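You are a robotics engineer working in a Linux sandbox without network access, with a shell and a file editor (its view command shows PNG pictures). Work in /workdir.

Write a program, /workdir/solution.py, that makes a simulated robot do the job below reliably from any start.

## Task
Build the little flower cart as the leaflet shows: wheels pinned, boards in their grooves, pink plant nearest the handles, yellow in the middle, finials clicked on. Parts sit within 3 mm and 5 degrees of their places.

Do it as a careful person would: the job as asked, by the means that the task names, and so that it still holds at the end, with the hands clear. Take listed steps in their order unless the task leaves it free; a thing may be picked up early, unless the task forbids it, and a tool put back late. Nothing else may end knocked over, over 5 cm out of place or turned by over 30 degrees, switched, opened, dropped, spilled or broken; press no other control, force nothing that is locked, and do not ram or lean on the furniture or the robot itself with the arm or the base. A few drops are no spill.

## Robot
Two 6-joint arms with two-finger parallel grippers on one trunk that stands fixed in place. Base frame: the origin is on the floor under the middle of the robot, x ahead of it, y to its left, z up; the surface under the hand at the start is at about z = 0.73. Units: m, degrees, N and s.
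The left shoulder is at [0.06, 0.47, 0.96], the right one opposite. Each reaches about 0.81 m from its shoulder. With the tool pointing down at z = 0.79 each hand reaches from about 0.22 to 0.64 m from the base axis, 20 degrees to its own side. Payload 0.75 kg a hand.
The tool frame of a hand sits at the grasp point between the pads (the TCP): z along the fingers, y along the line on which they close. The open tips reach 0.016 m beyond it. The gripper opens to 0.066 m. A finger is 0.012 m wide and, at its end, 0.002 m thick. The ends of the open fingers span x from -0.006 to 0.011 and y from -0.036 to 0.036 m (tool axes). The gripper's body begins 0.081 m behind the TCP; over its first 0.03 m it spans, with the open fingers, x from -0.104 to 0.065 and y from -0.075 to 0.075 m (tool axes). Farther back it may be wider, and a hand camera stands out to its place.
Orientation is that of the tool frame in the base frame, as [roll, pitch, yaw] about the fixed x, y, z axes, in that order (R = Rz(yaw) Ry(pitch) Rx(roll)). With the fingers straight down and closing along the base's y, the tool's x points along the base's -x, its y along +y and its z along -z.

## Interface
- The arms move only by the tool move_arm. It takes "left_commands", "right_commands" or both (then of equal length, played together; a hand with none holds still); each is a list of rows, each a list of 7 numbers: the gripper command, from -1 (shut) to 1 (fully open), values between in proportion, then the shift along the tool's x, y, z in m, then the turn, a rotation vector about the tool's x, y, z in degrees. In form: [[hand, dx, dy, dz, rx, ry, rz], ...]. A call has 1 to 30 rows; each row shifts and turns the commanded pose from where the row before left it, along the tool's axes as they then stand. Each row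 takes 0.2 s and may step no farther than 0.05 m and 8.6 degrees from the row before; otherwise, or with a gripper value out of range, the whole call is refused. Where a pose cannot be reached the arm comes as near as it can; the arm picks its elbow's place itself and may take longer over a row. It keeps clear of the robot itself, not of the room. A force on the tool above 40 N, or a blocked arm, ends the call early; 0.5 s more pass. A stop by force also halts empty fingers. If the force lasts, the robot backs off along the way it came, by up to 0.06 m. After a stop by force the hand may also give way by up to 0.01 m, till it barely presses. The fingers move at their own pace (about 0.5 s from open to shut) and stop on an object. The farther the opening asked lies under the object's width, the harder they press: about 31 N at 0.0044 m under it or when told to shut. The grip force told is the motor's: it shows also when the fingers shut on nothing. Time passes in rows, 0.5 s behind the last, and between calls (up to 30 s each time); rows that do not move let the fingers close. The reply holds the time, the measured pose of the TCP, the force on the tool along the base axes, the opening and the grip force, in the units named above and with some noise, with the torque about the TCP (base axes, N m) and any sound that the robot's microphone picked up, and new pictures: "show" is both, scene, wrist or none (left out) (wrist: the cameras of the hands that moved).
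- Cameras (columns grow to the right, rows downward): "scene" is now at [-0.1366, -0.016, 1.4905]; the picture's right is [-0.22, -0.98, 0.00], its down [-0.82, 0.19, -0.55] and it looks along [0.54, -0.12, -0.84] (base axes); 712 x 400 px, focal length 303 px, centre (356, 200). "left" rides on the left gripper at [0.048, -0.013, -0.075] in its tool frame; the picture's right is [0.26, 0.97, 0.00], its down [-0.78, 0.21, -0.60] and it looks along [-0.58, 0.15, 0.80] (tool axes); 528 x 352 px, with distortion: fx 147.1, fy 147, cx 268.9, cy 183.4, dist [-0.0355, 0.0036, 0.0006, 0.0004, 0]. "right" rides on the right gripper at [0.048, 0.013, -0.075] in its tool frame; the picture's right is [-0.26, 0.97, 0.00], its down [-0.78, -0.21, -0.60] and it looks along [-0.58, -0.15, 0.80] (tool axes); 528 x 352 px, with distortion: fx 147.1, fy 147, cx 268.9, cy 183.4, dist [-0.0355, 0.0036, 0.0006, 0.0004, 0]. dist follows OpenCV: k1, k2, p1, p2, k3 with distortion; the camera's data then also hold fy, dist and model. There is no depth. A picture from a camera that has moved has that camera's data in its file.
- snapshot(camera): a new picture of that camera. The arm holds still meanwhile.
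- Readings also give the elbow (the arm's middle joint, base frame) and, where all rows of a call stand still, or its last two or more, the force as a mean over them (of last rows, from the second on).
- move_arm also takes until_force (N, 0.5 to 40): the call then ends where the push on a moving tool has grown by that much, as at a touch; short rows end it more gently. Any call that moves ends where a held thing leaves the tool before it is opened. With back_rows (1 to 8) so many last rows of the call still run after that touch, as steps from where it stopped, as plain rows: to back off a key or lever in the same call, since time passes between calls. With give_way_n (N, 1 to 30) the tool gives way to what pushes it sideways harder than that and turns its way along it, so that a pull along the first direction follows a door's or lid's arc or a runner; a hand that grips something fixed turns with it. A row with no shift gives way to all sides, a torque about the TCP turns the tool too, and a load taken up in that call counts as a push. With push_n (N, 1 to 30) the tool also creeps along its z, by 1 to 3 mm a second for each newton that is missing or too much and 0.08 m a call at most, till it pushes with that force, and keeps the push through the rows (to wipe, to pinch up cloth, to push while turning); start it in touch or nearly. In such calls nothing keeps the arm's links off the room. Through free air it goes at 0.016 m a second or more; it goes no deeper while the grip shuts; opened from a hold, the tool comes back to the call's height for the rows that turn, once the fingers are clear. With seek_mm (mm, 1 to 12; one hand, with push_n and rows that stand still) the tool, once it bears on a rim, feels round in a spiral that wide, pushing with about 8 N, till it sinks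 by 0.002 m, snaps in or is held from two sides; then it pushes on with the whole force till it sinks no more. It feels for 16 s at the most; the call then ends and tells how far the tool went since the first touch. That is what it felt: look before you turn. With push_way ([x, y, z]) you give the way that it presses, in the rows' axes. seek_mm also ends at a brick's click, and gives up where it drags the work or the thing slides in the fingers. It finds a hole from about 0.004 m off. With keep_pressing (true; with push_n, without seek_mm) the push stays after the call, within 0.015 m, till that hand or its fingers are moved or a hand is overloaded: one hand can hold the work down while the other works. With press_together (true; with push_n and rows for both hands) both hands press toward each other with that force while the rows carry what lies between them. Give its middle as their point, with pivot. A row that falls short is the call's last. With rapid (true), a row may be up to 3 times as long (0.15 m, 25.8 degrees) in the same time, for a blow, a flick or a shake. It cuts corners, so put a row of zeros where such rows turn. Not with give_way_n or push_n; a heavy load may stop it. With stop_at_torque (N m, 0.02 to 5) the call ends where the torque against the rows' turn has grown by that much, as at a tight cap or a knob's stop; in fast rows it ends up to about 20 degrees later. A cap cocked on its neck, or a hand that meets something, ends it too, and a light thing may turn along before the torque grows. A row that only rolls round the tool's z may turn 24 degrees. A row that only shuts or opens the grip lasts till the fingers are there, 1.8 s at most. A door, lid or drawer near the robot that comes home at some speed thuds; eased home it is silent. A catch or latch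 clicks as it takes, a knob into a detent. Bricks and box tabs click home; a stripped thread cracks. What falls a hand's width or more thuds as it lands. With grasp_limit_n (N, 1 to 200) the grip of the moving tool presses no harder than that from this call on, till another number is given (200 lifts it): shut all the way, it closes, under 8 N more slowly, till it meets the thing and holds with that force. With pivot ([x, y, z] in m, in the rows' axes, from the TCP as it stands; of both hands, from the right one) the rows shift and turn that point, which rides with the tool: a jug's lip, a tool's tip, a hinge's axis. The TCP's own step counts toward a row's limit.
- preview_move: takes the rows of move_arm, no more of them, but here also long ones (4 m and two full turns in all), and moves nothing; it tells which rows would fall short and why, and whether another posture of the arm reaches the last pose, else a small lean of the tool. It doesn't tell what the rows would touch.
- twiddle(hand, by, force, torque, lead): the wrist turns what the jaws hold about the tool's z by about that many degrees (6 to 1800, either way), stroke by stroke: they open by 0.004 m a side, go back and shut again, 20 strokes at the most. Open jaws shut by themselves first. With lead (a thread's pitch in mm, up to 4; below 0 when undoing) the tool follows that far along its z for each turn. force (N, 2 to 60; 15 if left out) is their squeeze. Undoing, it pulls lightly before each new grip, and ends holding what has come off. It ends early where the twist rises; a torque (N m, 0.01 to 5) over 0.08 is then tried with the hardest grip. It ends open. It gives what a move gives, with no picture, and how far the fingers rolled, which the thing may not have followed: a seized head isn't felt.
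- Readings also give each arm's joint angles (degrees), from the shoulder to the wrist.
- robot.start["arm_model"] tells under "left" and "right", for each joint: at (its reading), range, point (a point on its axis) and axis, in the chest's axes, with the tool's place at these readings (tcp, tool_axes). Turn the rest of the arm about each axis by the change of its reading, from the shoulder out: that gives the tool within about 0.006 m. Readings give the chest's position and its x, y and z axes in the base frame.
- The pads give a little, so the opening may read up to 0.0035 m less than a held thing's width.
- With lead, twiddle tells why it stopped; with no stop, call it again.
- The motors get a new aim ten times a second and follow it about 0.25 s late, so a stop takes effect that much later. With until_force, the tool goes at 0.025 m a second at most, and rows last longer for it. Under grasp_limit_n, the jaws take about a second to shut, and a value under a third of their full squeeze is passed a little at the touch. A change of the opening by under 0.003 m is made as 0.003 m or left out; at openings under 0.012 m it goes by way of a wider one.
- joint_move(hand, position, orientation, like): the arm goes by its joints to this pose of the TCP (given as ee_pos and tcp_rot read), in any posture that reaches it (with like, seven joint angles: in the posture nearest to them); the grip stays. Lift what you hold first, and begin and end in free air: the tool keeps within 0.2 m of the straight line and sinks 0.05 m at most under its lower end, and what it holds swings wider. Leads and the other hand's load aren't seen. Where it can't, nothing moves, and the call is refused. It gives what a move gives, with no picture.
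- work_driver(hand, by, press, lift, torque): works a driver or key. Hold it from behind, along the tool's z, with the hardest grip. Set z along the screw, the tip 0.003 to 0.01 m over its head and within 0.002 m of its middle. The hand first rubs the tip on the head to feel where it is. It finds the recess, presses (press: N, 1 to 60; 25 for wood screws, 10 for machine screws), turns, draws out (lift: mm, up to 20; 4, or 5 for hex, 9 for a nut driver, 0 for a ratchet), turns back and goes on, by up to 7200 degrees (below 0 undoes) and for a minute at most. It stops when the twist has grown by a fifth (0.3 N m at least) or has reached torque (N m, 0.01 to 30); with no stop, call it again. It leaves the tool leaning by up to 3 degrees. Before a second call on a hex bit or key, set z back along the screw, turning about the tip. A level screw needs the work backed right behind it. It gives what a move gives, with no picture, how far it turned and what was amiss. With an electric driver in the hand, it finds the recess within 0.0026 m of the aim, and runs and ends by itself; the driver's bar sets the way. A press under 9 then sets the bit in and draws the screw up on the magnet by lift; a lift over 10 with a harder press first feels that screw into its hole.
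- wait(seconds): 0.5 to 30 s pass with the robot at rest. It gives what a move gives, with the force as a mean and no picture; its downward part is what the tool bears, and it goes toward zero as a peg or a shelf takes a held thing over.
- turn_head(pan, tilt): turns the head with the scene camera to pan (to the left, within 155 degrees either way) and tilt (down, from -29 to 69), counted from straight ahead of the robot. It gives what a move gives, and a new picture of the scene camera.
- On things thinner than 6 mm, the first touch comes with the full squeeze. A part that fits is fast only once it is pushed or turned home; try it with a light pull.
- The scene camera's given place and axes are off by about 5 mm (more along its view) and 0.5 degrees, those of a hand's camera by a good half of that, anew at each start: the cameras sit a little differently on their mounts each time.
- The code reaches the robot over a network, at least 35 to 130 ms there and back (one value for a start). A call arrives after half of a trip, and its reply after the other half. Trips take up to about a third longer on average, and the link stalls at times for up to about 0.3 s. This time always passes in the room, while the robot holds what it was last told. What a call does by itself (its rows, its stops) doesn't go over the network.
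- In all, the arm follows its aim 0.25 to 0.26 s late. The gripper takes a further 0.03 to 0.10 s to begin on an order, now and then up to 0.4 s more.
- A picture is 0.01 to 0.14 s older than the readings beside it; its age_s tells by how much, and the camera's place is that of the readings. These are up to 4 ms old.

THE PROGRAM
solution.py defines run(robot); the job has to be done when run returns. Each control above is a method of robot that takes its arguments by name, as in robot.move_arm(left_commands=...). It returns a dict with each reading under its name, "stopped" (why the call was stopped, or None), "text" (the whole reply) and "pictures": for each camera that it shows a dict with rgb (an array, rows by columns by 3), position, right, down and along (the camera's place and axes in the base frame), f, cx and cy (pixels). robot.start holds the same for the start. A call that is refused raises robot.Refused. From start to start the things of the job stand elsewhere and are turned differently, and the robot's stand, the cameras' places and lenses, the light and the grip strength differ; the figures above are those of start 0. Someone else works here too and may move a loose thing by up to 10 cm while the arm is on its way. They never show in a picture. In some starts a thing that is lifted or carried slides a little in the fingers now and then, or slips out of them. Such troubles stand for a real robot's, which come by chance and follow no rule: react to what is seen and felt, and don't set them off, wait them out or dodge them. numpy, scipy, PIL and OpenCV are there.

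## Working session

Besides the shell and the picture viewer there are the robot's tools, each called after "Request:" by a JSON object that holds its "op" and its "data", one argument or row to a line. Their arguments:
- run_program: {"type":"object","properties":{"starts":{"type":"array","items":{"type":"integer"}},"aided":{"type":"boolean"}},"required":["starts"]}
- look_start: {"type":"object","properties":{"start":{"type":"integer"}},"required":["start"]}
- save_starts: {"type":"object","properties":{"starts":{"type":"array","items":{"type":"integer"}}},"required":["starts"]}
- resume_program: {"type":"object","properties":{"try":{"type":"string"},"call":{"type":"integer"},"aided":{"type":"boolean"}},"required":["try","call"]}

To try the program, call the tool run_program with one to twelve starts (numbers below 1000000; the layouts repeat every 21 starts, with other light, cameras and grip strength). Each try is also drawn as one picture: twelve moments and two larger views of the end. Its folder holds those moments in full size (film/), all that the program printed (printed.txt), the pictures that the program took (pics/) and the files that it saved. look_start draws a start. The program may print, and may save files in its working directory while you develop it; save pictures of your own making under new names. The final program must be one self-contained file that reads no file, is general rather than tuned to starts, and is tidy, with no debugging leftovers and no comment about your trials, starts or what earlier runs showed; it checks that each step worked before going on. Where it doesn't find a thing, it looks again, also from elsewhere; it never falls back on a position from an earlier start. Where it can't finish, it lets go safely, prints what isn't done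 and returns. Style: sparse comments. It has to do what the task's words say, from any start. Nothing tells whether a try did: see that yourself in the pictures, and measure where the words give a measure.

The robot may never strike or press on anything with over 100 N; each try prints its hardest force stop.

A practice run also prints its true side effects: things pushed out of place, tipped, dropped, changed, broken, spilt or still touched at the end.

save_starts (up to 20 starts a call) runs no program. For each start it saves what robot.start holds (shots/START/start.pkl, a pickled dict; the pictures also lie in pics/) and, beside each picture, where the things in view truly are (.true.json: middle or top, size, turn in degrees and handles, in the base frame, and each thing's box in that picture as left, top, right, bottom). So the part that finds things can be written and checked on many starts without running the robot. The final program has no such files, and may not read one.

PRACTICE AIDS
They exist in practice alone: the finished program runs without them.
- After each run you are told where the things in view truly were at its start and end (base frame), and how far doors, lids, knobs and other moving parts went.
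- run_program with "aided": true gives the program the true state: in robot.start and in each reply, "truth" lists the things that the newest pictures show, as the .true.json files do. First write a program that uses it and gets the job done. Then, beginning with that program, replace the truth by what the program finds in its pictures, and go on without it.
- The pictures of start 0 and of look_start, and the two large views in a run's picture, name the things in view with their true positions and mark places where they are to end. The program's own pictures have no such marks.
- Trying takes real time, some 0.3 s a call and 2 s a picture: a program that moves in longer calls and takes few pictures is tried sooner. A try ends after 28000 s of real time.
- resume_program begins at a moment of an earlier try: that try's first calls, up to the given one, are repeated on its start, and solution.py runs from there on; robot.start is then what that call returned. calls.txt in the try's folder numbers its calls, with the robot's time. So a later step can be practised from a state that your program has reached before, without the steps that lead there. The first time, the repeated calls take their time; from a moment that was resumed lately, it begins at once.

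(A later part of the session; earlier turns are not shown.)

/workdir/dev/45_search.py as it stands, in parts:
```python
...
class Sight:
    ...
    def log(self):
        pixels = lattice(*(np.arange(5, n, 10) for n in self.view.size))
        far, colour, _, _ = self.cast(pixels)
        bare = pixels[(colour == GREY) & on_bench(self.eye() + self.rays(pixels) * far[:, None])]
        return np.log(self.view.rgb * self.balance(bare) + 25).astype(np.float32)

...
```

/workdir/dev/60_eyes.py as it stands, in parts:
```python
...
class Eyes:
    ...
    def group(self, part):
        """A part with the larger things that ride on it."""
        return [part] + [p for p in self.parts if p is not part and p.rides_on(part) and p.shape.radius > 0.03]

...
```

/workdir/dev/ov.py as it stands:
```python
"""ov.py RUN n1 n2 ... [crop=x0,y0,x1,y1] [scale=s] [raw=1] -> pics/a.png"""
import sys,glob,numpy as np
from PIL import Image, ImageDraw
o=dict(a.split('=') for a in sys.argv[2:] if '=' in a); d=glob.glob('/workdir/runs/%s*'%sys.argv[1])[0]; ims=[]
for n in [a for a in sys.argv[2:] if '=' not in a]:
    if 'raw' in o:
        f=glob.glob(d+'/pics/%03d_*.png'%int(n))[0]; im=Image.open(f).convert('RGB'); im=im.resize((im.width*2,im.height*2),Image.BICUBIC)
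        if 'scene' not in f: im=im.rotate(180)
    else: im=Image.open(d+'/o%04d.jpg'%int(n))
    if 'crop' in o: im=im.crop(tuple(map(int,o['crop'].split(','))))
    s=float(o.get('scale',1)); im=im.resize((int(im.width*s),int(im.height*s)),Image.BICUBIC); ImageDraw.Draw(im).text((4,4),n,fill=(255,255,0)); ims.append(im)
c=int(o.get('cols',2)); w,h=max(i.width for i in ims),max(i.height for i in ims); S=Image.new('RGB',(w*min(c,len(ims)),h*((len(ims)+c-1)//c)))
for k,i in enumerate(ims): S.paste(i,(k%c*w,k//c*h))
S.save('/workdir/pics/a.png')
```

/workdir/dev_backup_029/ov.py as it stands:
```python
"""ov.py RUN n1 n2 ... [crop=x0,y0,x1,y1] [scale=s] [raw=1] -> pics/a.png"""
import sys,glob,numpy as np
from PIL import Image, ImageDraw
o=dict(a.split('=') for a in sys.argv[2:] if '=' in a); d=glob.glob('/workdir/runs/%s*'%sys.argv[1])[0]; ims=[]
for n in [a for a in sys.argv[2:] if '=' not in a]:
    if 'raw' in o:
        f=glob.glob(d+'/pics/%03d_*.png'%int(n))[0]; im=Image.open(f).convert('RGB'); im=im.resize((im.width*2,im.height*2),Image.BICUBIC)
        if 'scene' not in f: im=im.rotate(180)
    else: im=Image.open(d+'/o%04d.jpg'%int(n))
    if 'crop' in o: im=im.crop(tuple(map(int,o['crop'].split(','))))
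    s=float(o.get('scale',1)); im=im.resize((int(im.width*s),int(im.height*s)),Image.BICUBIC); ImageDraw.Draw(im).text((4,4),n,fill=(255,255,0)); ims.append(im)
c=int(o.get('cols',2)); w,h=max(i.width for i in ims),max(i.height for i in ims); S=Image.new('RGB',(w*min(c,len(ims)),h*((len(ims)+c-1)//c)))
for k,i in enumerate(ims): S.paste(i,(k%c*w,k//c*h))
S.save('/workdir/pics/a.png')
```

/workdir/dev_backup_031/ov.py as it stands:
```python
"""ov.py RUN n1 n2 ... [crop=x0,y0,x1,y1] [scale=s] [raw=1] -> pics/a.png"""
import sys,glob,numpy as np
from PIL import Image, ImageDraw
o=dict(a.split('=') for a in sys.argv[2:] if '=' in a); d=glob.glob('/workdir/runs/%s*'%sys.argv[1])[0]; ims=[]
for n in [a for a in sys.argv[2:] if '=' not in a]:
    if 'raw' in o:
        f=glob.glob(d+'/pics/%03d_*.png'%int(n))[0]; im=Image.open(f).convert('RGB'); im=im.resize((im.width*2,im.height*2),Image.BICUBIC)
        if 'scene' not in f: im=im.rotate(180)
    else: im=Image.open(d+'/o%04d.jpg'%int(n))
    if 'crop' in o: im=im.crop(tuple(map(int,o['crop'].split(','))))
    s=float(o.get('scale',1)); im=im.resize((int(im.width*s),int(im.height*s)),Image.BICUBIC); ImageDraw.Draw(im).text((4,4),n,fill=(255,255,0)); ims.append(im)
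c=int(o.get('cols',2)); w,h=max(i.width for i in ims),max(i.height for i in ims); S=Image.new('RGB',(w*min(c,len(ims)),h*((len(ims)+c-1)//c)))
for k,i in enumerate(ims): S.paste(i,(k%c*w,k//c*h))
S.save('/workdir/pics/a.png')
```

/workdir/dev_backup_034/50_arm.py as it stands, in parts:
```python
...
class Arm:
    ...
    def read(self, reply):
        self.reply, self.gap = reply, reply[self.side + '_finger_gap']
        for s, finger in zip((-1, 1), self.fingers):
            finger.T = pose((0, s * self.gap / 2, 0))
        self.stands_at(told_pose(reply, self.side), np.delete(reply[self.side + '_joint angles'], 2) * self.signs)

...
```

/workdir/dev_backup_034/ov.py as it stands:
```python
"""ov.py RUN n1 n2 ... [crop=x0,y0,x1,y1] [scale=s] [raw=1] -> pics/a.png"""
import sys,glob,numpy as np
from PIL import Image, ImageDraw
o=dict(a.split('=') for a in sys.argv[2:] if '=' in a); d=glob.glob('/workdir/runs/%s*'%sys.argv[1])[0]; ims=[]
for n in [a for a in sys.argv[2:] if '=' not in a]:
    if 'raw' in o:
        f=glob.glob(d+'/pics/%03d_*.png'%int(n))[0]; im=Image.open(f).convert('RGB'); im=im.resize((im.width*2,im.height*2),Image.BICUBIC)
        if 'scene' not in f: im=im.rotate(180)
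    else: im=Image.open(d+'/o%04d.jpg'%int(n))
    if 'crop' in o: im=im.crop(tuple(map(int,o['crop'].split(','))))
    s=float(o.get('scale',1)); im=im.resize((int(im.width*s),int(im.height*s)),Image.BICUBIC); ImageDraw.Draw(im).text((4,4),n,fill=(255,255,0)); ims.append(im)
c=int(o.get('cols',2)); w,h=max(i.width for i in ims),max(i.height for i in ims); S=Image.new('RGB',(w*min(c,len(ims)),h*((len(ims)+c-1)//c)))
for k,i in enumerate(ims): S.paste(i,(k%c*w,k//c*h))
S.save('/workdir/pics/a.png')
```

```bash
cd /workdir && python dev/ov.py 036_start8 295 305 raw=1 crop=250,150,850,650 && cp pics/a.png pics/b.png && python dev/ov.py 036_start8 295 305 crop=250,150,850,650 && python -c "
from PIL import Image
a,b=Image.open('pics/b.png'),Image.open('pics/a.png'); c=Image.new('RGB',(a.width,a.height*2)); c.paste(a,(0,0)); c.paste(b,(0,a.height)); c.save('pics/a.png')"
```

```text
Traceback (most recent call last):
  File "/workdir/dev/ov.py", line 7, in <module>
    f=glob.glob(d+'/pics/%03d_*.png'%int(n))[0]; im=Image.open(f).convert('RGB'); im=im.resize((im.width*2,im.height*2),Image.BICUBIC)
      ~~~~~~~~~~~~~~~~~~~~~~~~~~~~~~~~~~~~~~^^^
IndexError: list index out of range
```

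View /workdir/pics/a.png

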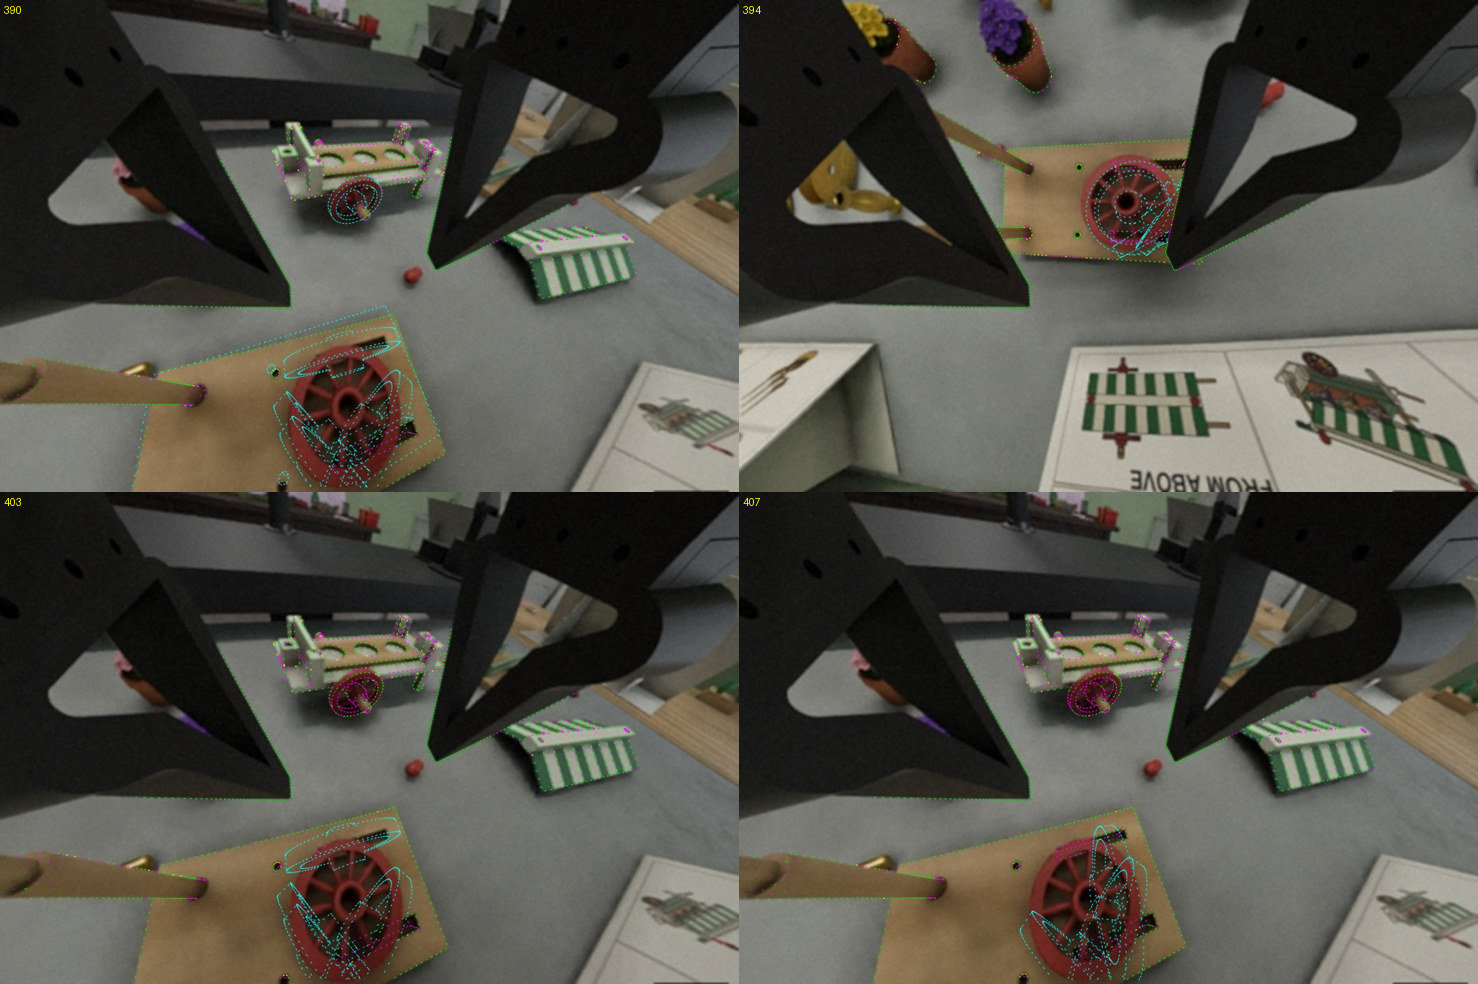

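```bash
cd /workdir && ls runs/036_start8/pics | head -5; ls runs/036_start8/pics | wc -l; python dev/ov.py 036_start8 295 300 305 334 crop=200,150,900,700
```

```text
000_left.json
000_left.png
000_right.json
000_right.png
000_scene.json
518
```

View /workdir/pics/a.png

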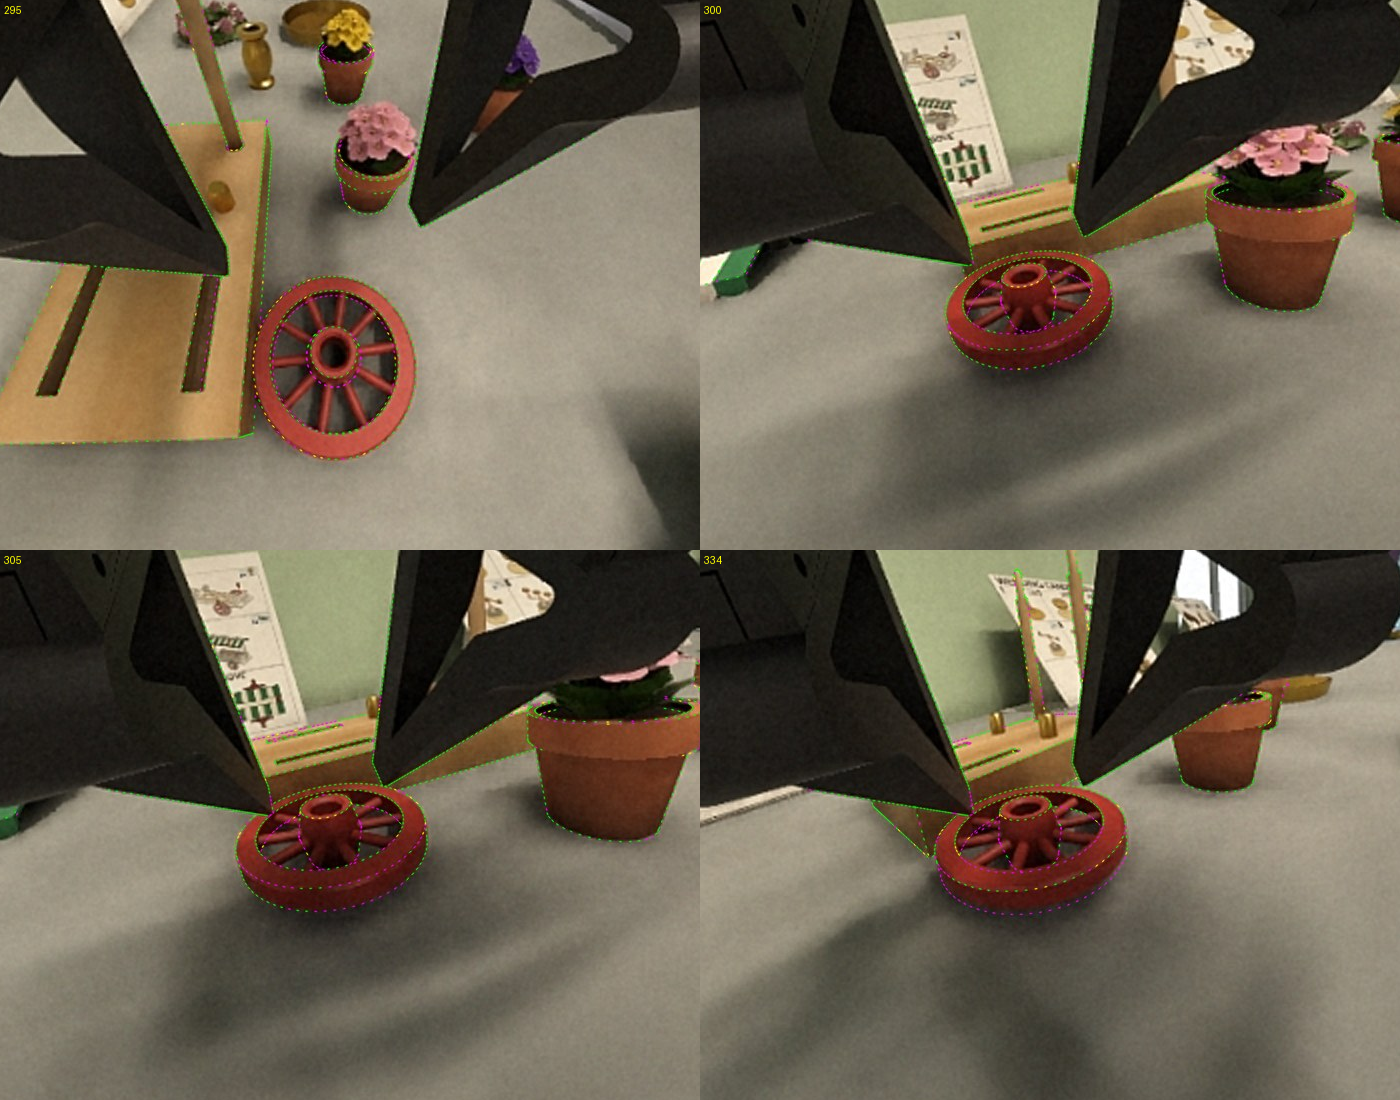

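```bash
cd /workdir && python - <<'E'
import glob,re
for d in sorted(glob.glob('runs/0*_start*')):
    try: L=open(d+'/log.txt').read().split('\n')
    except: continue
    n=0; last=None; out=[]
    for l in L:
        if ' TAKE ' in l: n+=1; last=l
        if ('left the tool' in l and 'STOP' in l) or ('slipped out' in l and 'RECOVER' in l):
            m=re.search(r'TAKE (.*?) (left|right) cost \S+ (g\d+)',last or '')
            out.append('%d:%s/%s'%(n,m and m.group(1),m and m.group(3)))
    if out: print(d[5:],n,out)
E
ls runs | grep -c start
```

```text
028_start1 2 ['2:finial/g3', '2:finial/g3']
030_start13 21 ['3:chassis/g2']
031_start12 19 ['19:finial/g0']
031_start3 23 ['6:wheel/g0', '19:canopy/g14', '20:canopy/g14']
032_start17 10 ['10:pink plant/g2']
032_start5 24 ['4:chassis/g0', '23:finial/g2']
034_start21 20 ['20:finial/g3', '20:finial/g3']
034_start32 20 ['5:wheel/g1']
034_start35 35 ['31:finial/g7', '33:finial/g7', '33:finial/g7']
034_start40 26 ['18:purple plant/g2']
035_start23 20 ['12:purple plant/g2']
035_start37 19 ['1:chassis/g14']
035_start45 8 ['8:wheel/g3']
036_start11 22 ['19:pink plant/g2']
036_start3 41 ['8:wheel/g0', '13:wheel/g11', '15:wheel/g10', '16:wheel/g11', '19:wheel/g10']
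036_start5 28 ['19:tail board/g21', '26:pink plant/g2', '26:pink plant/g2']
036_start8 33 ['6:wheel/g11', '10:wheel/g11']
107
```

```bash
cd /workdir && for s in 0 3 5 8 11 14; do echo "== $s"; grep -E "DROP|SKIP|RECOVER|TAKE|STEP|TRUTH canopy pole|find pole|RELEASED|gap" runs/036_start$s/log.txt | awk '/STEP 12 /{f=1} f' | cut -c1-150 | uniq -f 2 | head -22; done
```

```text
== 0
#5179 5495s STEP 12 cpu 550
#5180 5495s TAKE pole right cost 0.8 g4 skew 0 [623.8 -328.2 736.5 | 0.0 -0.1 -88.7] tilt 30 30
#5194 5513s gap 8.4
#5201 5518s DROP pole [623.8,-326.7,853.8]
#5204 5522s gap 4.9
#5204 5522s RECOVER test drop
#5211 5534s TRUTH canopy pole [321.,-557.,735.] -93.0
#5211 5534s find pole False
#5292 5721s SKIP 10 fitting a pole
#5298 5745s RECOVER left arm: stopped in row 4 (left hand): the force on the tool passed its limit at 46 N (the readings are from after the stop); the
#5308 5764s find pole False
#5308 5764s STEP 13 cpu 584
#5309 5764s find pole False
#5388 5959s RECOVER the pole is not to be seen
#5394 5973s find pole False
#5479 6188s SKIP 11 fitting a pole
== 3
#1590 2316s STEP 12 cpu 259
#1591 2316s TAKE pole right cost 0.8 g4 skew 0 [617.0 -166.1 736.3 | 0.1 0.1 -94.0] tilt 30 30
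#1605 2335s gap 8.4
#1614 2345s DROP pole [503.5,-21.2,903.7]
#1617 2348s gap 0.0
#1617 2348s RECOVER test drop
#1624 2363s TRUTH canopy pole [510.,-24.,807.] -73.0
#1624 2363s find pole [506.4 -23.3 730.0 | 0.0 0.0 0.0]
#1630 2379s TAKE pole right cost 0.8 g4 skew 0 [504.3 -21.0 730.0 | -0.2 -0.3 0.0] tilt 30 30
#1644 2396s gap 8.4
#1707 2469s RELEASED pole [[-0.,0.2,0.4]] [-109.0 0.1 56.0 | -0.0 0.0 150.0]
#1707 2469s STEP 13 cpu 270
#1708 2469s TAKE pole right cost 1.0 g4 skew 0 [677.2 -170.0 736.1 | 0.0 0.0 -93.8] tilt 30 30
#1721 2484s gap 8.4
#1728 2490s DROP pole [676.2,-170.2,853.8]
#1731 2494s gap 4.3
#1731 2494s RECOVER test drop
#1738 2510s TRUTH canopy pole [360.,-559.,742.] -99.0
#1738 2510s find pole False
#1746 2528s TAKE pole right cost 0.4 g2 skew 0 [615.2 -166.1 736.0 | -0.0 0.0 -94.5] tilt 15 15
#1752 2538s RECOVER the pole is not where it was
#1769 2574s TAKE pole right cost 0.4 g2 skew 0 [615.0 -166.1 736.0 | -0.0 0.0 -94.5] tilt 15 15
== 5
#1276 1829s STEP 12 cpu 198
#1277 1829s TAKE pole right cost 0.9 g4 skew 0 [571.2 -274.2 736.1 | -0.0 0.1 -111.2] tilt 30 30
#1290 1846s gap 8.3
#1299 1857s DROP pole [390.,43.2,946.5]
#1302 1860s gap 0.0
#1302 1860s RECOVER test drop
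#1309 1876s TRUTH canopy pole [198.,147.,735.] -178.0
#1309 1876s find pole False
#1441 2233s find pole [204.8 79.8 735.0 | 179.2 90.0 -87.7]
#1441 2233s TAKE pole right cost 0.9 g4 skew 0 [515.2 -252.3 735.9 | 0.0 -0.1 -111.3] tilt 30 30
#1459 2265s gap 8.6
#1521 2335s RELEASED pole [[-0.5,0.2,0.9]] [-109.2 0.1 56.1 | 0.1 0.0 150.0]
#1521 2335s STEP 13 cpu 259
#1522 2335s RECOVER no hand can get at the pole
#1550 2404s SKIP 11 fitting a pole
== 8
#1337 1863s STEP 12 cpu 183
#1338 1863s TAKE pole right cost 0.8 g4 skew 0 [628.3 -263.6 735.9 | -0.0 -0.0 -115.9] tilt 30 30
#1352 1880s gap 8.8
#1361 1892s DROP pole [373.3,70.5,949.5]
#1364 1895s gap 0.0
#1364 1895s RECOVER test drop
#1371 1911s TRUTH canopy pole [375.,73.,871.] -84.0
#1371 1911s find pole [428.9 80.5 730.0 | -0.0 -0.0 0.0]
#1377 1926s find pole [374.7 71.6 795.0 | -0.1 0.2 -0.0]
#1377 1926s TAKE pole left cost 0.0 g0 skew 0 [374.7 71.6 795.0 | -0.1 0.2 -0.0] tilt 0 0
#1392 1943s gap 8.8
#1447 2014s RELEASED pole [[0.4,0.2,0.7]] [-109.0 0.1 56.1 | -0.0 0.1 40.0]
#1447 2014s STEP 13 cpu 196
#1448 2014s TAKE pole right cost 0.9 g4 skew 0 [682.0 -289.6 736.2 | -0.0 0.1 -116.1] tilt 30 30
#1466 2044s gap 8.8
#1475 2053s DROP pole [640.7,-271.,900.3]
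#1478 2056s gap 0.0
#1478 2056s RECOVER test drop
#1485 2069s TRUTH canopy pole [634.,-372.,735.] 34.0
#1485 2069s find pole False
#1492 2085s TAKE pole right cost 0.2 g2 skew 0 [628.6 -263.7 736.0 | -0.0 0.0 -115.9] tilt 15 15
#1498 2095s RECOVER the pole is not where it was
== 11
#1344 2054s STEP 12 cpu 296
#1345 2054s TAKE pole right cost 0.8 g4 skew 0 [634.3 -306.3 736.0 | -0.1 0.0 -88.8] tilt 30 30
#1359 2075s gap 8.4
#1368 2089s DROP pole [349.4,105.4,928.1]
#1371 2093s gap 0.0
#1371 2093s RECOVER test drop
#1378 2110s TRUTH canopy pole [493.,155.,747.] -29.0
#1378 2110s find pole [491.3 84.8 735.0 | -86.0 90.0 0.0]
#1384 2124s TAKE pole right cost 0.9 g4 skew 0 [574.1 -307.3 736.0 | -0.0 -0.0 -88.9] tilt 30 30
#1400 2150s gap 8.4
#1459 2224s RELEASED pole [[-0.6,0.2,0.6]] [-109.3 0.1 56.1 | 0.1 0.1 150.0]
#1459 2224s STEP 13 cpu 306
#1460 2224s TAKE pole left cost 2.8 g11 skew 0 [492.4 82.5 733.6 | -17.0 82.7 74.1] tilt 35 48
#1477 2256s gap 8.4
#1483 2266s DROP pole [431.7,18.5,917.3]
#1486 2269s gap 0.0
#1486 2269s RECOVER test drop
#1493 2284s TRUTH canopy pole [545.,-3.,735.] -90.0
#1493 2284s find pole [619.6 2.2 735.0 | -180.0 90.0 0.0]
#1499 2300s RECOVER no hand can get at the pole
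#1522 2394s SKIP 11 fitting a pole
== 14
#1327 1798s STEP 12 cpu 249
#1328 1798s TAKE pole right cost 0.9 g4 skew 0 [580.2 -331.7 736.0 | 0.1 0.1 -93.7] tilt 30 30
#1342 1815s gap 8.6
#1351 1826s DROP pole [439.1,0.5,935.1]
#1354 1828s gap 0.0
#1354 1828s RECOVER test drop
#1361 1844s TRUTH canopy pole [440.,1.,807.] -39.0
#1361 1844s find pole [437.6 -1.2 730.0 | 0.0 -0.0 0.0]
#1367 1859s TAKE pole left cost 0.2 g2 skew 0 [438.5 -0.5 730.0 | -0.0 -0.0 -0.0] tilt 15 15
#1384 1876s gap 8.6
#1453 1966s RELEASED pole [[-0.1,-0.1,0.4]] [-108.9 0.1 56.1 | 0.0 0.1 40.0]
#1453 1966s STEP 13 cpu 261
#1454 1966s TAKE pole right cost 0.0 g0 skew 0 [520.6 -327.7 736.1 | -0.0 0.1 -93.7] tilt 0 0
#1473 1994s gap 8.6
#1482 2002s DROP pole [491.6,-261.6,870.]
#1485 2006s gap 0.0
#1485 2006s RECOVER test drop
#1492 2018s TRUTH canopy pole [494.,-259.,807.] -84.0
#1492 2018s find pole False
#1499 2034s TAKE pole right cost 0.0 g0 skew 0 [520.6 -327.9 736.0 | -0.0 0.0 -93.6] tilt 0 0
#1514 2048s gap 0.0
#1521 2054s RECOVER missed the pole
```

```bash
cd /workdir && for d in runs/03[45]_start*; do echo -n "$(basename $d) $(grep -E 'TAKE wheel (left|right)' $d/log.txt | awk '{print $5,$7,$8}' | tr '\n' ';')"; echo; done; for s in 11 14; do echo "== $s"; grep -E "DROP|SKIP|RECOVER|TAKE|STEP|TRUTH cart wheel|find wheel|RELEASED|gap" runs/036_start$s/log.txt | awk '/STEP 2 /{f=1} /STEP 4 /{f=0} f' | cut -c1-150 | head -40; done
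```

```text
034_start21 right 0.2 g0;right 0.6 g1;
034_start24 right 2.5 g4;right 1.1 g2;
034_start25 right 0.2 g0;right 1.3 g3;
034_start28 right 0.3 g0;right 0.7 g2;
034_start29 right 0.6 g1;right 1.3 g3;
034_start31 right 0.2 g0;right 1.1 g2;
034_start32 right 0.2 g0;right 0.6 g1;left 0.0 g0;
034_start35 right 0.2 g0;right 0.2 g0;
034_start38 right 0.2 g0;right 0.5 g1;
034_start40 right 0.2 g0;right 0.5 g1;
034_start43 right 0.2 g0;right 1.2 g3;
034_start48 right 0.4 g0;right 1.5 g3;
035_start23 right 0.2 g0;right 0.6 g1;
035_start26 right 1.9 g3;right 0.5 g1;
035_start30 right 0.2 g0;right 0.5 g1;
035_start33 right 0.2 g0;right 1.2 g3;
035_start34 right 0.2 g0;right 0.2 g0;
035_start36 right 0.2 g0;right 0.1 g0;
035_start37 right 0.2 g0;right 0.2 g0;
035_start39 right 0.5 g0;right 1.6 g4;
035_start42 right 0.2 g0;right 0.5 g1;
035_start45 right 1.8 g4;right 1.4 g3;
035_start50 right 0.6 g1;right 1.4 g3;
035_start69 right 0.4 g0;right 1.5 g3;
== 11
#191 306s STEP 2 cpu 27
#192 306s TAKE wheel right cost 0.2 g0 skew 0 [558.0 -204.7 781.9 | 90.2 0.0 -86.2] tilt 0 10
#212 342s gap 7.4
#220 350s DROP wheel [527.4,-137.3,815.6]
#223 353s gap 0.0
#223 353s RECOVER test drop
#230 369s TRUTH cart wheel [518.,142.,767.] -88.0
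#230 369s find wheel [538.6 148.6 743.1 | 14.0 -0.0 78.0]
#236 385s find wheel [514.5 142.4 766.9 | 90.0 0.0 91.3]
#236 385s TAKE wheel left cost 0.4 g0 skew 0 [514.5 142.4 766.9 | 90.0 0.0 91.3] tilt 0 20
#249 400s gap 7.2
#307 468s RELEASED wheel [[0.2,-0.1,0.5],[0.1,-0.1,0.4]] [40.1 62.1 38.7 | 90.9 -70.0 179.5]
#307 468s STEP 3 cpu 38
#308 468s TAKE wheel right cost 0.5 g1 skew 8 [618.1 -199.9 781.8 | 90.4 -0.0 -86.3] tilt 13 0
#326 502s gap 7.2
#332 507s DROP wheel [623.3,-199.6,814.4]
#335 510s gap 0.0
#335 510s RECOVER test drop
#342 527s TRUTH cart wheel [624.,-201.,782.] -89.0
#342 527s find wheel [638.3 -203.1 767.2 | 89.9 -0.0 90.2]
#348 542s find wheel False
#353 556s find wheel [621.9 -196.2 769.1 | 90.0 -0.1 90.1]
#353 556s TAKE wheel right cost 0.6 g1 skew 8 [621.9 -196.2 769.1 | 90.0 -0.1 90.1] tilt 13 0
#367 577s gap 7.2
#428 651s RELEASED wheel [[-0.1,-0.3,-0.5],[-0.2,-0.3,-0.4]] [40.1 -62.4 38.8 | -179.9 -89.7 -90.3]
== 14
#307 501s STEP 2 cpu 51
#308 501s TAKE wheel right cost 0.2 g0 skew 0 [527.6 -218.8 781.9 | 90.3 0.0 -93.8] tilt 0 10
#326 533s gap 7.4
#335 542s DROP wheel [461.8,-42.5,786.1]
#338 545s gap 0.0
#338 545s RECOVER test drop
#345 560s TRUTH cart wheel [463.,-46.,767.] -90.0
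#345 560s find wheel [459.4 -48.3 766.9 | 90.0 -0.0 89.9]
#351 575s TAKE wheel right cost 0.2 g0 skew 0 [460.8 -48.3 766.9 | 90.0 -0.0 89.3] tilt 10 10
#364 590s gap 7.2
#425 654s RELEASED wheel [[-0.1,-0.1,0.3],[-0.1,-0.1,0.3]] [40.0 62.2 38.8 | 92.3 -80.0 -2.6]
#425 654s STEP 3 cpu 60
#426 654s TAKE wheel right cost 0.2 g0 skew 0 [587.8 -222.5 781.8 | 90.3 0.0 -93.8] tilt 10 0
#439 667s gap 7.2
#449 678s DROP wheel [443.9,-126.8,908.]
#452 680s gap 0.0
#452 680s RECOVER test drop
#459 695s TRUTH cart wheel [441.,-217.,767.] 94.0
#459 695s find wheel [439.1 -219.5 766.9 | 90.0 -0.0 98.1]
#465 706s TAKE wheel right cost 0.1 g0 skew 0 [439.4 -219.2 766.9 | 90.0 0.0 93.7] tilt 0 0
#478 719s gap 7.4
#550 800s RELEASED wheel [[-0.2,0.,0.2],[-0.2,0.,0.2]] [40.0 -62.2 39.0 | 0.2 -89.8 89.8]
```

```bash
cd /workdir && cat dev/45_search.py
```

```text
# ---------------------------------------------------------------- reading one picture

def unlike(seen, expected, shiny=False):
    """From 0 to 1, how little two log colours agree."""
    d = seen - expected
    light, tint = d.mean(-1), expected.std(-1) * 1.73
    return 1 - np.exp(-0.5 * (((d * d).sum(-1) - 3 * light ** 2) / (0.06 + (0.15 + 0.12 * shiny) * tint) ** 2 + (light / (0.3 + 0.4 * shiny)) ** 2))


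def on_bench(points):
    return (abs(points[..., 0] - 0.54) < 0.34) & (abs(points[..., 1] - 0.07) < 0.58)


class Rest:
    """A way to lie on the table, the same again after `period` degrees, with the cost of putting a part down so."""

    def __init__(self, R, period, cost=0):
        self.R, self.period, self.cost = R, period, cost

    def poses(self, shape, step, level=0):
        height = TABLE + level - (shape.hull @ self.R.T)[:, 2].min()
        return [pose((0, 0, height), rz(yaw) @ self.R) for yaw in range(0, self.period, step)]


ROUND_ABOUT = np.array([rz(a)[:2, 0] for a in range(0, 360, 6)])


def lattice(xs, ys):
    return np.stack(np.meshgrid(xs, ys), -1).reshape(-1, 2)


class Sight:
    """A picture compared with the model of the world."""

    def __init__(self, world, camera, view):
        self.world, self.camera, self.view, self.found, self.amiss = world, camera, view, [], []

    def log(self):
        pixels = lattice(*(np.arange(5, n, 10) for n in self.view.size))
        far, colour, _, _ = self.cast(pixels)
        bare = pixels[(colour == GREY) & on_bench(self.eye() + self.rays(pixels) * far[:, None])]
        return np.log(self.view.rgb * self.balance(bare) + 25).astype(np.float32)

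    def balance(self, bare):
        """A smooth gain that turns the bare table grey."""
        def terms(pixels):
            u, v = ((pixels - bare.mean(0)) / self.view.size[0] * 4).T
            return np.c_[np.ones_like(u), np.tanh(u), np.tanh(v), np.tanh(u * u)]

        if len(bare) < 60:
            return self.camera.gain
        gains, A = np.log(COLOURS[GREY] / (self.view.sample(self.view.rgb, bare) + 1)), terms(bare)
        k = np.r_[[np.median(gains, 0)], np.zeros((3, 3))]
        self.camera.gain = np.exp(k[0])
        for _ in range(4):
            w = np.exp(-((gains - A @ k) ** 2).sum(1) / 0.06)
            k = np.linalg.solve((A.T * w) @ A + np.diag([1e-3, 1, 1, 1]) * (0.02 * w.sum() + 1), (A.T * w) @ gains)
        return np.exp(terms(lattice(*map(np.arange, self.view.size))) @ k).reshape(self.view.rgb.shape)

    def eye(self):
        return self.camera.pose()[:3, 3]

    def rays(self, pixels):
        return self.view.rays(pixels) @ self.camera.pose()[:3, :3].T

    def cast(self, pixels, without=()):
        return cast(self.world.bodies(without), self.eye(), self.rays(pixels))

    def trace(self, *things):
        solids, camera = self.world.solids(), self.camera
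        J = np.concatenate([node.jacobian() for node in (camera, *things)])
        rough = [sigmas(0.12, 0.06 + 0.003 / t.shape.radius) * (3 if isinstance(t.parent, Thing) else 1) for t in things]
        noise = np.diag(np.concatenate([sigmas(0.05, 0.04), *rough]) ** 2)
        riders = [i for i, t in enumerate(solids) if camera.parent and t.rides_on(camera.parent)]
        fit = Fit(self.view, camera.pose(), self.world.bodies(), list(map(solids.index, things)), J @ self.world.P @ J.T + noise, riders)
        fit.J, fit.noise = J, noise
        return fit

    def fit(self, *things, doubting=()):
        """Fits the things' edges, corrects the world by them and returns those that were found.

        After a poor match it tries again, less sure of those in `doubting`.
        """
        fit = self.trace(*things).run()
        if doubting and fit.seen > 10 and fit.match < 0.66:
            kept = self.world.P.copy()
            for node in doubting:
                node.unsettle()
            bold = self.trace(*things).run()
            if bold.good.any() and bold.match > fit.match + 0.05 + 2 / fit.seen and bold.score > 1.15 * fit.score + 2:
                fit = bold
            else:
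                self.world.P = kept
        if fit.good.any():
            self.world.correct(fit.J, fit.noise, fit.y, fit.after)
        found = list(itertools.compress(things, fit.good))
        self.found += found
        self.amiss += [t for t, seen, match in zip(things, fit.edges.seen, fit.matches) if seen > 55 and match < 0.2]
        return found

    def assume(self, thing, trust=1.0):
        """Takes the picture to show a thing where it is expected."""
        fit = self.trace(thing)
        self.world.correct(fit.J, fit.noise, fit.y, fit.foreseen(trust))

    def presence(self, thing):
        """From -1 (its place looks empty) to 1 (it looks as it should); 0 also if that cannot be seen."""
        points = put(inv(self.camera.pose()) @ thing.pose(), thing.shape.hull)
        if (points[:, 2] < 0.01).all():
            return 0.0
        uv = np.clip(self.view.project(points[points[:, 2] > 0.01]), 1, self.view.size - 2)
        pixels = lattice(*np.linspace(uv.min(0), uv.max(0), 30).T)
        _, colour, normal, which = self.cast(pixels)
        k = which == self.world.solids().index(thing)
        if not k.any():
            return 0.0
        behind = self.cast(pixels[k], [thing])[1:3]
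        there, gone, seen = shade(colour[k], normal[k]), shade(*behind), self.view.sample(self.log, pixels[k])
        plain = (seen.mean(1) > np.log(60)) & (colour[k] != behind[0])
        room = (unlike(there, gone) * plain).sum() + 4 * 900 / (np.ptp(uv, axis=0).prod() + 1)
        return ((unlike(seen, gone) - unlike(seen, there, colour[k] == BRASS)) * plain).sum() / room

    def around(self, thing):
        """The shares of a ring round a small thing that are hidden, and that show more of its colour."""
        middle = put(inv(self.camera.pose()) @ thing.pose(), thing.shape.centre)
        ring = middle + ROUND_ABOUT @ frame(middle)[:, :2].T * (thing.shape.radius + 0.004)
        pixels = self.view.project(ring)
        _, colour, normal, _ = self.cast(pixels, [thing])
        hidden, seen, own = (colour == BLACK) | ~self.view.shows(ring), self.view.sample(self.log, pixels), thing.shape.colour[0]
        alike = unlike(seen, shade(own, 0.6 * EZ), own == BRASS) < unlike(seen, shade(colour, normal)) - 0.2
        return hidden.mean(), (alike & ~hidden).mean()


class Search:
    """Looks in a picture for what the known bodies do not explain."""

    def __init__(self, sight):
        self.view, self.log, self.eye, self.rays = sight.view, sight.log, sight.eye(), sight.rays
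        size = tuple(int(n) for n in self.view.size)
        pixels = lattice(*(np.arange(0.5, n, 2) for n in size))
        far, colour, normal, which = sight.cast(pixels)
        printed = np.isin(which, [i for i, thing in enumerate(sight.world.solids()) if thing.shape is LEAFLET])
        bench = on_bench(self.eye + self.rays(pixels) * far[:, None]) & (colour != BLACK) & ~printed
        maps = far, bench, colour == GREY, shade(colour, normal)
        self.far, self.bench, self.bare, expected = (
            cv2.resize(x.reshape(size[1] // 2, size[0] // 2, -1).astype(np.float32), size, interpolation=cv2.INTER_NEAREST)
            for x in maps)
        shadows = expected - 0.35, *(np.roll(expected, by, (0, 1)) for by in ((2, 0), (-2, 0), (0, 2), (0, -2)))
        self.odd = np.min([unlike(self.log, x) for x in (expected, *shadows)], 0)

    def at_height(self, pixel, z):
        ray = self.rays(pixel)
        return self.eye + ray * (z - self.eye[2]) / min(ray[2], -0.05)

    def strangers(self):
        """Boxes round whatever else stands on the table, each as tall as it could be."""
        odd = cv2.morphologyEx((self.odd * self.bench * self.bare > 0.5).astype(np.uint8), cv2.MORPH_OPEN, np.ones((4, 4)))
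        count, labels = cv2.connectedComponents(odd)
        boxes = []
        for label in range(1, count):
            x, y, z = np.transpose([self.at_height(pixel, TABLE) for pixel in np.argwhere(labels == label)[::3, ::-1]]) / MM
            if min(np.ptp(x), np.ptp(y)) > 35:
                boxes.append(Shape([box(UNKNOWN, (x.min(), x.max()), (y.min(), y.max()), (z[0], z[0] + min(np.ptp(x), 120)))]))
        return boxes

    def seeds(self, colours, radius, count):
        """Pixels at the middle of unexplained patches of these colours and about this size."""
        self.hued = np.maximum(self.odd - np.min([unlike(self.log, shade(c, 0.6 * EZ), c == BRASS) for c in colours], 0), 0).astype(np.float32)
        reach = self.view.f[0] * radius / np.percentile(self.far[self.bench > 0], 30)
        near, wide = (cv2.GaussianBlur(self.hued, (0, 0), max(1.0, reach / 3) * k) for k in (1, 2.5))
        blobs, seeds = (near - (1.5 if radius < 0.03 else 0.5) * wide) * self.bench, []
        while len(seeds) < count and blobs.max() > 0.01:
            v, u = np.unravel_index(blobs.argmax(), blobs.shape)
            seeds.append(np.array([u, v], float))
            cv2.circle(blobs, (int(u), int(v)), int(reach * 0.8) + 3, 0, -1)
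        return seeds

    def rate(self, parts, T, pixel, span):
        """Slides a picture of the parts, turned and raised as by T, about a pixel. Returns the best (quality, pixel, pose)."""
        shape = parts[0][0]
        centre = put(T, shape.centre)
        middle = self.at_height(pixel, centre[2])
        size = min(self.view.f[0] * shape.radius / np.linalg.norm(middle - self.eye), 150)
        stride = max(size / 16, 0.7)
        grid = lattice(*[np.arange(-22, 23) * stride] * 2)
        placed = shifted(T, middle - centre)
        depth, colour, normal, which = cast([(s, placed @ U) for s, U in parts], self.eye, self.rays(pixel + grid))
        mask = (which >= 0).reshape(45, 45).astype(np.uint8)
        gap, band = (2 * int(px / stride + 0.7) + 1 for px in (0.8 + size / 30, 2.8 + size / 7))
        ring = cv2.dilate(mask, np.ones((band, band))) > cv2.dilate(mask, np.ones((gap, gap)))
        inner, outer = (k[::len(k) // n + 1] for k, n in ((np.flatnonzero(mask), 250), (np.flatnonzero(ring), 100)))
        if not len(inner) or not len(outer):
            return -1.0, pixel, placed
        shifts = pixel + lattice(*[np.linspace(-1, 1, 11) * (span * size + 1)] * 2)
        at, sample = shifts[:, None] + grid[inner], self.view.sample
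        shown = (sample(self.far, at) > depth[inner] - 0.01) & ((at > 0) & (at < self.view.size - 1)).all(-1)
        gain = sample(self.odd, at) - unlike(sample(self.log, at), shade(colour[inner], normal[inner]), colour[inner] == BRASS)
        quality = (gain * shown).sum(1) / np.maximum(shown.sum(1), 0.6 * len(inner))
        around = shifts[:, None] + grid[outer]
        quality -= (0.3 * sample(self.odd, around) + 0.4 * sample(self.hued, around)).mean(1) * ring.sum() / mask.sum()
        best = quality.argmax()
        return quality[best], shifts[best], shifted(T, self.at_height(shifts[best], centre[2]) - centre)

    def find(self, parts, rests, near=None, least=0, supports=()):
        """Likely poses of the parts, as (quality, pose), the best first. The first part carries the others.

        It lies on the table or on one of the supports (thing, height).
        """
        found, shape = [], parts[0][0]
        colours = {int(c) for part, _ in parts for c in part.colour} - {DARK, WHITE} or {WHITE}
        for seed in self.seeds(colours, shape.radius, 6 if shape.radius > 0.1 else 10):
            levels = [0] + [height for thing, height in supports
                            if thing.shape.distance(put(inv(thing.pose()), self.at_height(seed, TABLE + height)[None]))[0] < shape.radius / 2]
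            for level, rest in itertools.product(levels, rests):
                if near is not None and np.linalg.norm(self.at_height(seed, TABLE + level)[:2] - near[:2]) > 0.05 + shape.radius:
                    continue
                quality, pixel, T = max((self.rate(parts, T, seed, 0.5) for T in rest.poses(shape, 15, level)), key=lambda r: r[0])
                for step in (8, 4) if quality > -0.1 else ():
                    quality, pixel, T = max((self.rate(parts, pose(R=rz(yaw)) @ T, pixel, step / 50)
                                             for yaw in (0, -step, step)), key=lambda r: r[0])
                if quality > least and on_bench(T[:3, 3]):
                    found.append((quality, T))
        return sorted(found, key=lambda r: -r[0])
```

```bash
cd /workdir && for s in 0 3 5 8 11 14; do echo "== $s"; grep -E "DROP|SKIP|RECOVER|TAKE|STEP|TRUTH pink|find pink|RELEASED|gap|STOP" runs/036_start$s/log.txt | awk '/STEP 9 /{f=1} /STEP 12 /{f=0} f' | cut -c1-140 | uniq -f 2 | head -26; done
```

```text
== 0
#5072 5353s STEP 9 cpu 536
#5073 5353s TAKE pink plant right cost 0.2 g2 skew 0 [473.4 -192.8 730.2 | -0.0 -0.0 0.6] tilt 15 15
#5087 5374s gap 44.4
#5093 5380s DROP pink plant [470.,-166.,843.2]
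#5096 5383s gap 0.0
#5096 5383s RECOVER test drop
#5103 5397s TRUTH pink potted plant [465.,-171.,766.] -83.0
#5103 5397s find pink plant [471.2 -165.9 730.0 | 0.0 -0.0 0.0]
#5109 5414s TAKE pink plant right cost 0.2 g2 skew 0 [471.2 -165.9 730.0 | -0.0 0.0 0.0] tilt 15 15
#5123 5431s gap 44.4
#5179 5495s RELEASED pink plant [[-0.5,1.1,0.9]] [-53.1 0.1 56.2 | 0.3 0.8 140.0]
== 3
#1453 2148s STEP 9 cpu 234
#1459 2156s find pink plant [337.3 -257.9 753.2 | 0.4 90.0 56.1]
#1459 2156s TAKE pink plant right cost 0.2 g12 skew 0 [337.3 -257.9 753.2 | 0.4 90.0 56.1] tilt 5 5
#1472 2176s gap 44.6
#1478 2183s DROP pink plant [345.8,-229.8,776.7]
#1481 2186s gap 0.0
#1481 2186s RECOVER test drop
#1488 2200s find pink plant [355.2 -256.9 753.2 | -0.0 90.0 105.1]
#1494 2213s TAKE pink plant right cost 0.2 g12 skew 0 [355.4 -257.1 753.2 | -2.8 90.0 101.4] tilt 5 5
#1506 2232s gap 44.4
#1530 2252s TAKE pink plant right cost 3.6 g8 skew 0 [360.1 -258.9 753.2 | 179.9 90.0 -60.3] tilt 36 55
#1542 2268s gap 44.6
#1590 2316s RELEASED pink plant [[-0.3,0.3,0.7]] [-53.1 0.0 56.1 | -0.2 1.0 120.0]
== 5
#1201 1668s STEP 9 cpu 169
#1202 1668s TAKE pink plant left cost 0.4 g2 skew 0 [322.0 260.3 730.0 | 0.0 0.0 -100.0] tilt 15 15
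#1217 1690s gap 44.5
#1221 1693s DROP pink plant [322.6,260.3,785.1]
#1224 1696s gap 40.0
#1224 1696s RECOVER test drop
#1238 1735s RECOVER the pink plant slipped out
#1241 1741s STOP stopped in row 5 (left hand): the held thing left the tool; the commanded pose is now the measured one
#1241 1741s RECOVER left arm: stopped in row 5 (left hand): the held thing left the tool; the commanded pose is now the measured one
#1252 1768s TRUTH pink potted plant [349.,7.,813.] 158.0
#1252 1768s find pink plant [363.5 42.3 813.5 | -179.6 86.7 71.9]
#1258 1786s RECOVER no hand can get at the pink plant
#1273 1821s SKIP 7 fitting a pink plant
#1273 1821s RECOVER no hand can get at the pink plant
== 8
#1215 1680s STEP 9 cpu 170
#1216 1680s TAKE pink plant right cost 0.2 g2 skew 0 [509.3 -244.0 730.1 | -0.0 -0.0 3.1] tilt 15 15
#1234 1712s gap 44.4
#1240 1719s DROP pink plant [478.9,-97.,840.8]
#1243 1722s gap 0.0
#1243 1722s RECOVER test drop
#1250 1737s TRUTH pink potted plant [481.,-95.,766.] -171.0
#1250 1737s find pink plant [481.1 -95.9 730.0 | 0.0 0.0 0.0]
#1256 1754s TAKE pink plant right cost 0.2 g2 skew 0 [480.4 -96.3 730.0 | 0.0 0.0 0.0] tilt 15 15
#1273 1786s gap 44.8
#1337 1863s RELEASED pink plant [[-0.4,-0.,0.7]] [-53.0 -0.0 56.2 | -0.2 0.1 140.0]
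== 11
#1152 1607s STEP 9 cpu 212
#1153 1607s TAKE pink plant right cost 0.4 g2 skew 0 [323.5 -258.0 730.0 | 0.0 0.0 100.0] tilt 15 15
#1168 1629s gap 44.6
#1172 1632s DROP pink plant [324.3,-257.2,785.5]
#1175 1636s gap 41.8
#1175 1636s RECOVER test drop
#1189 1678s RECOVER the pink plant slipped out
#1199 1708s TRUTH pink potted plant [326.,-515.,762.] 78.0
#1199 1708s find pink plant [256.0 638.6 753.2 | -169.0 90.0 0.0]
#1200 1708s TRUTH pink potted plant [298.,-543.,753.] 159.0
#1204 1718s find pink plant False
#1211 1733s find pink plant [255.9 639.2 753.2 | -169.0 90.0 0.0]
#1215 1742s find pink plant False
#1222 1756s find pink plant [254.1 637.0 753.2 | -172.0 90.0 0.0]
#1226 1765s find pink plant False
#1338 2040s SKIP 7 fitting a pink plant
#1341 2051s RECOVER the pink plant is not to be seen
#1344 2054s find pink plant [252.6 632.4 753.2 | -161.0 90.0 0.0]
== 14
#1210 1640s STEP 9 cpu 234
#1211 1640s TAKE pink plant right cost 0.4 g2 skew 0 [320.8 -260.0 730.0 | -0.0 -0.0 100.0] tilt 15 15
#1229 1672s gap 44.6
#1237 1682s DROP pink plant [360.8,-151.5,868.1]
#1240 1685s gap 0.0
#1240 1685s RECOVER test drop
#1248 1699s TRUTH pink potted plant [261.,-288.,753.] -38.0
#1248 1699s find pink plant [236.3 -316.4 753.2 | -1.0 90.0 49.7]
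#1254 1712s TAKE pink plant right cost 2.5 g6 skew 0 [236.6 -317.1 753.2 | 0.6 90.0 52.3] tilt 51 42
#1269 1730s gap 44.6
#1327 1798s RELEASED pink plant [[-0.9,-0.1,0.6]] [-53.1 0.0 56.3 | -0.6 0.7 120.0]
```

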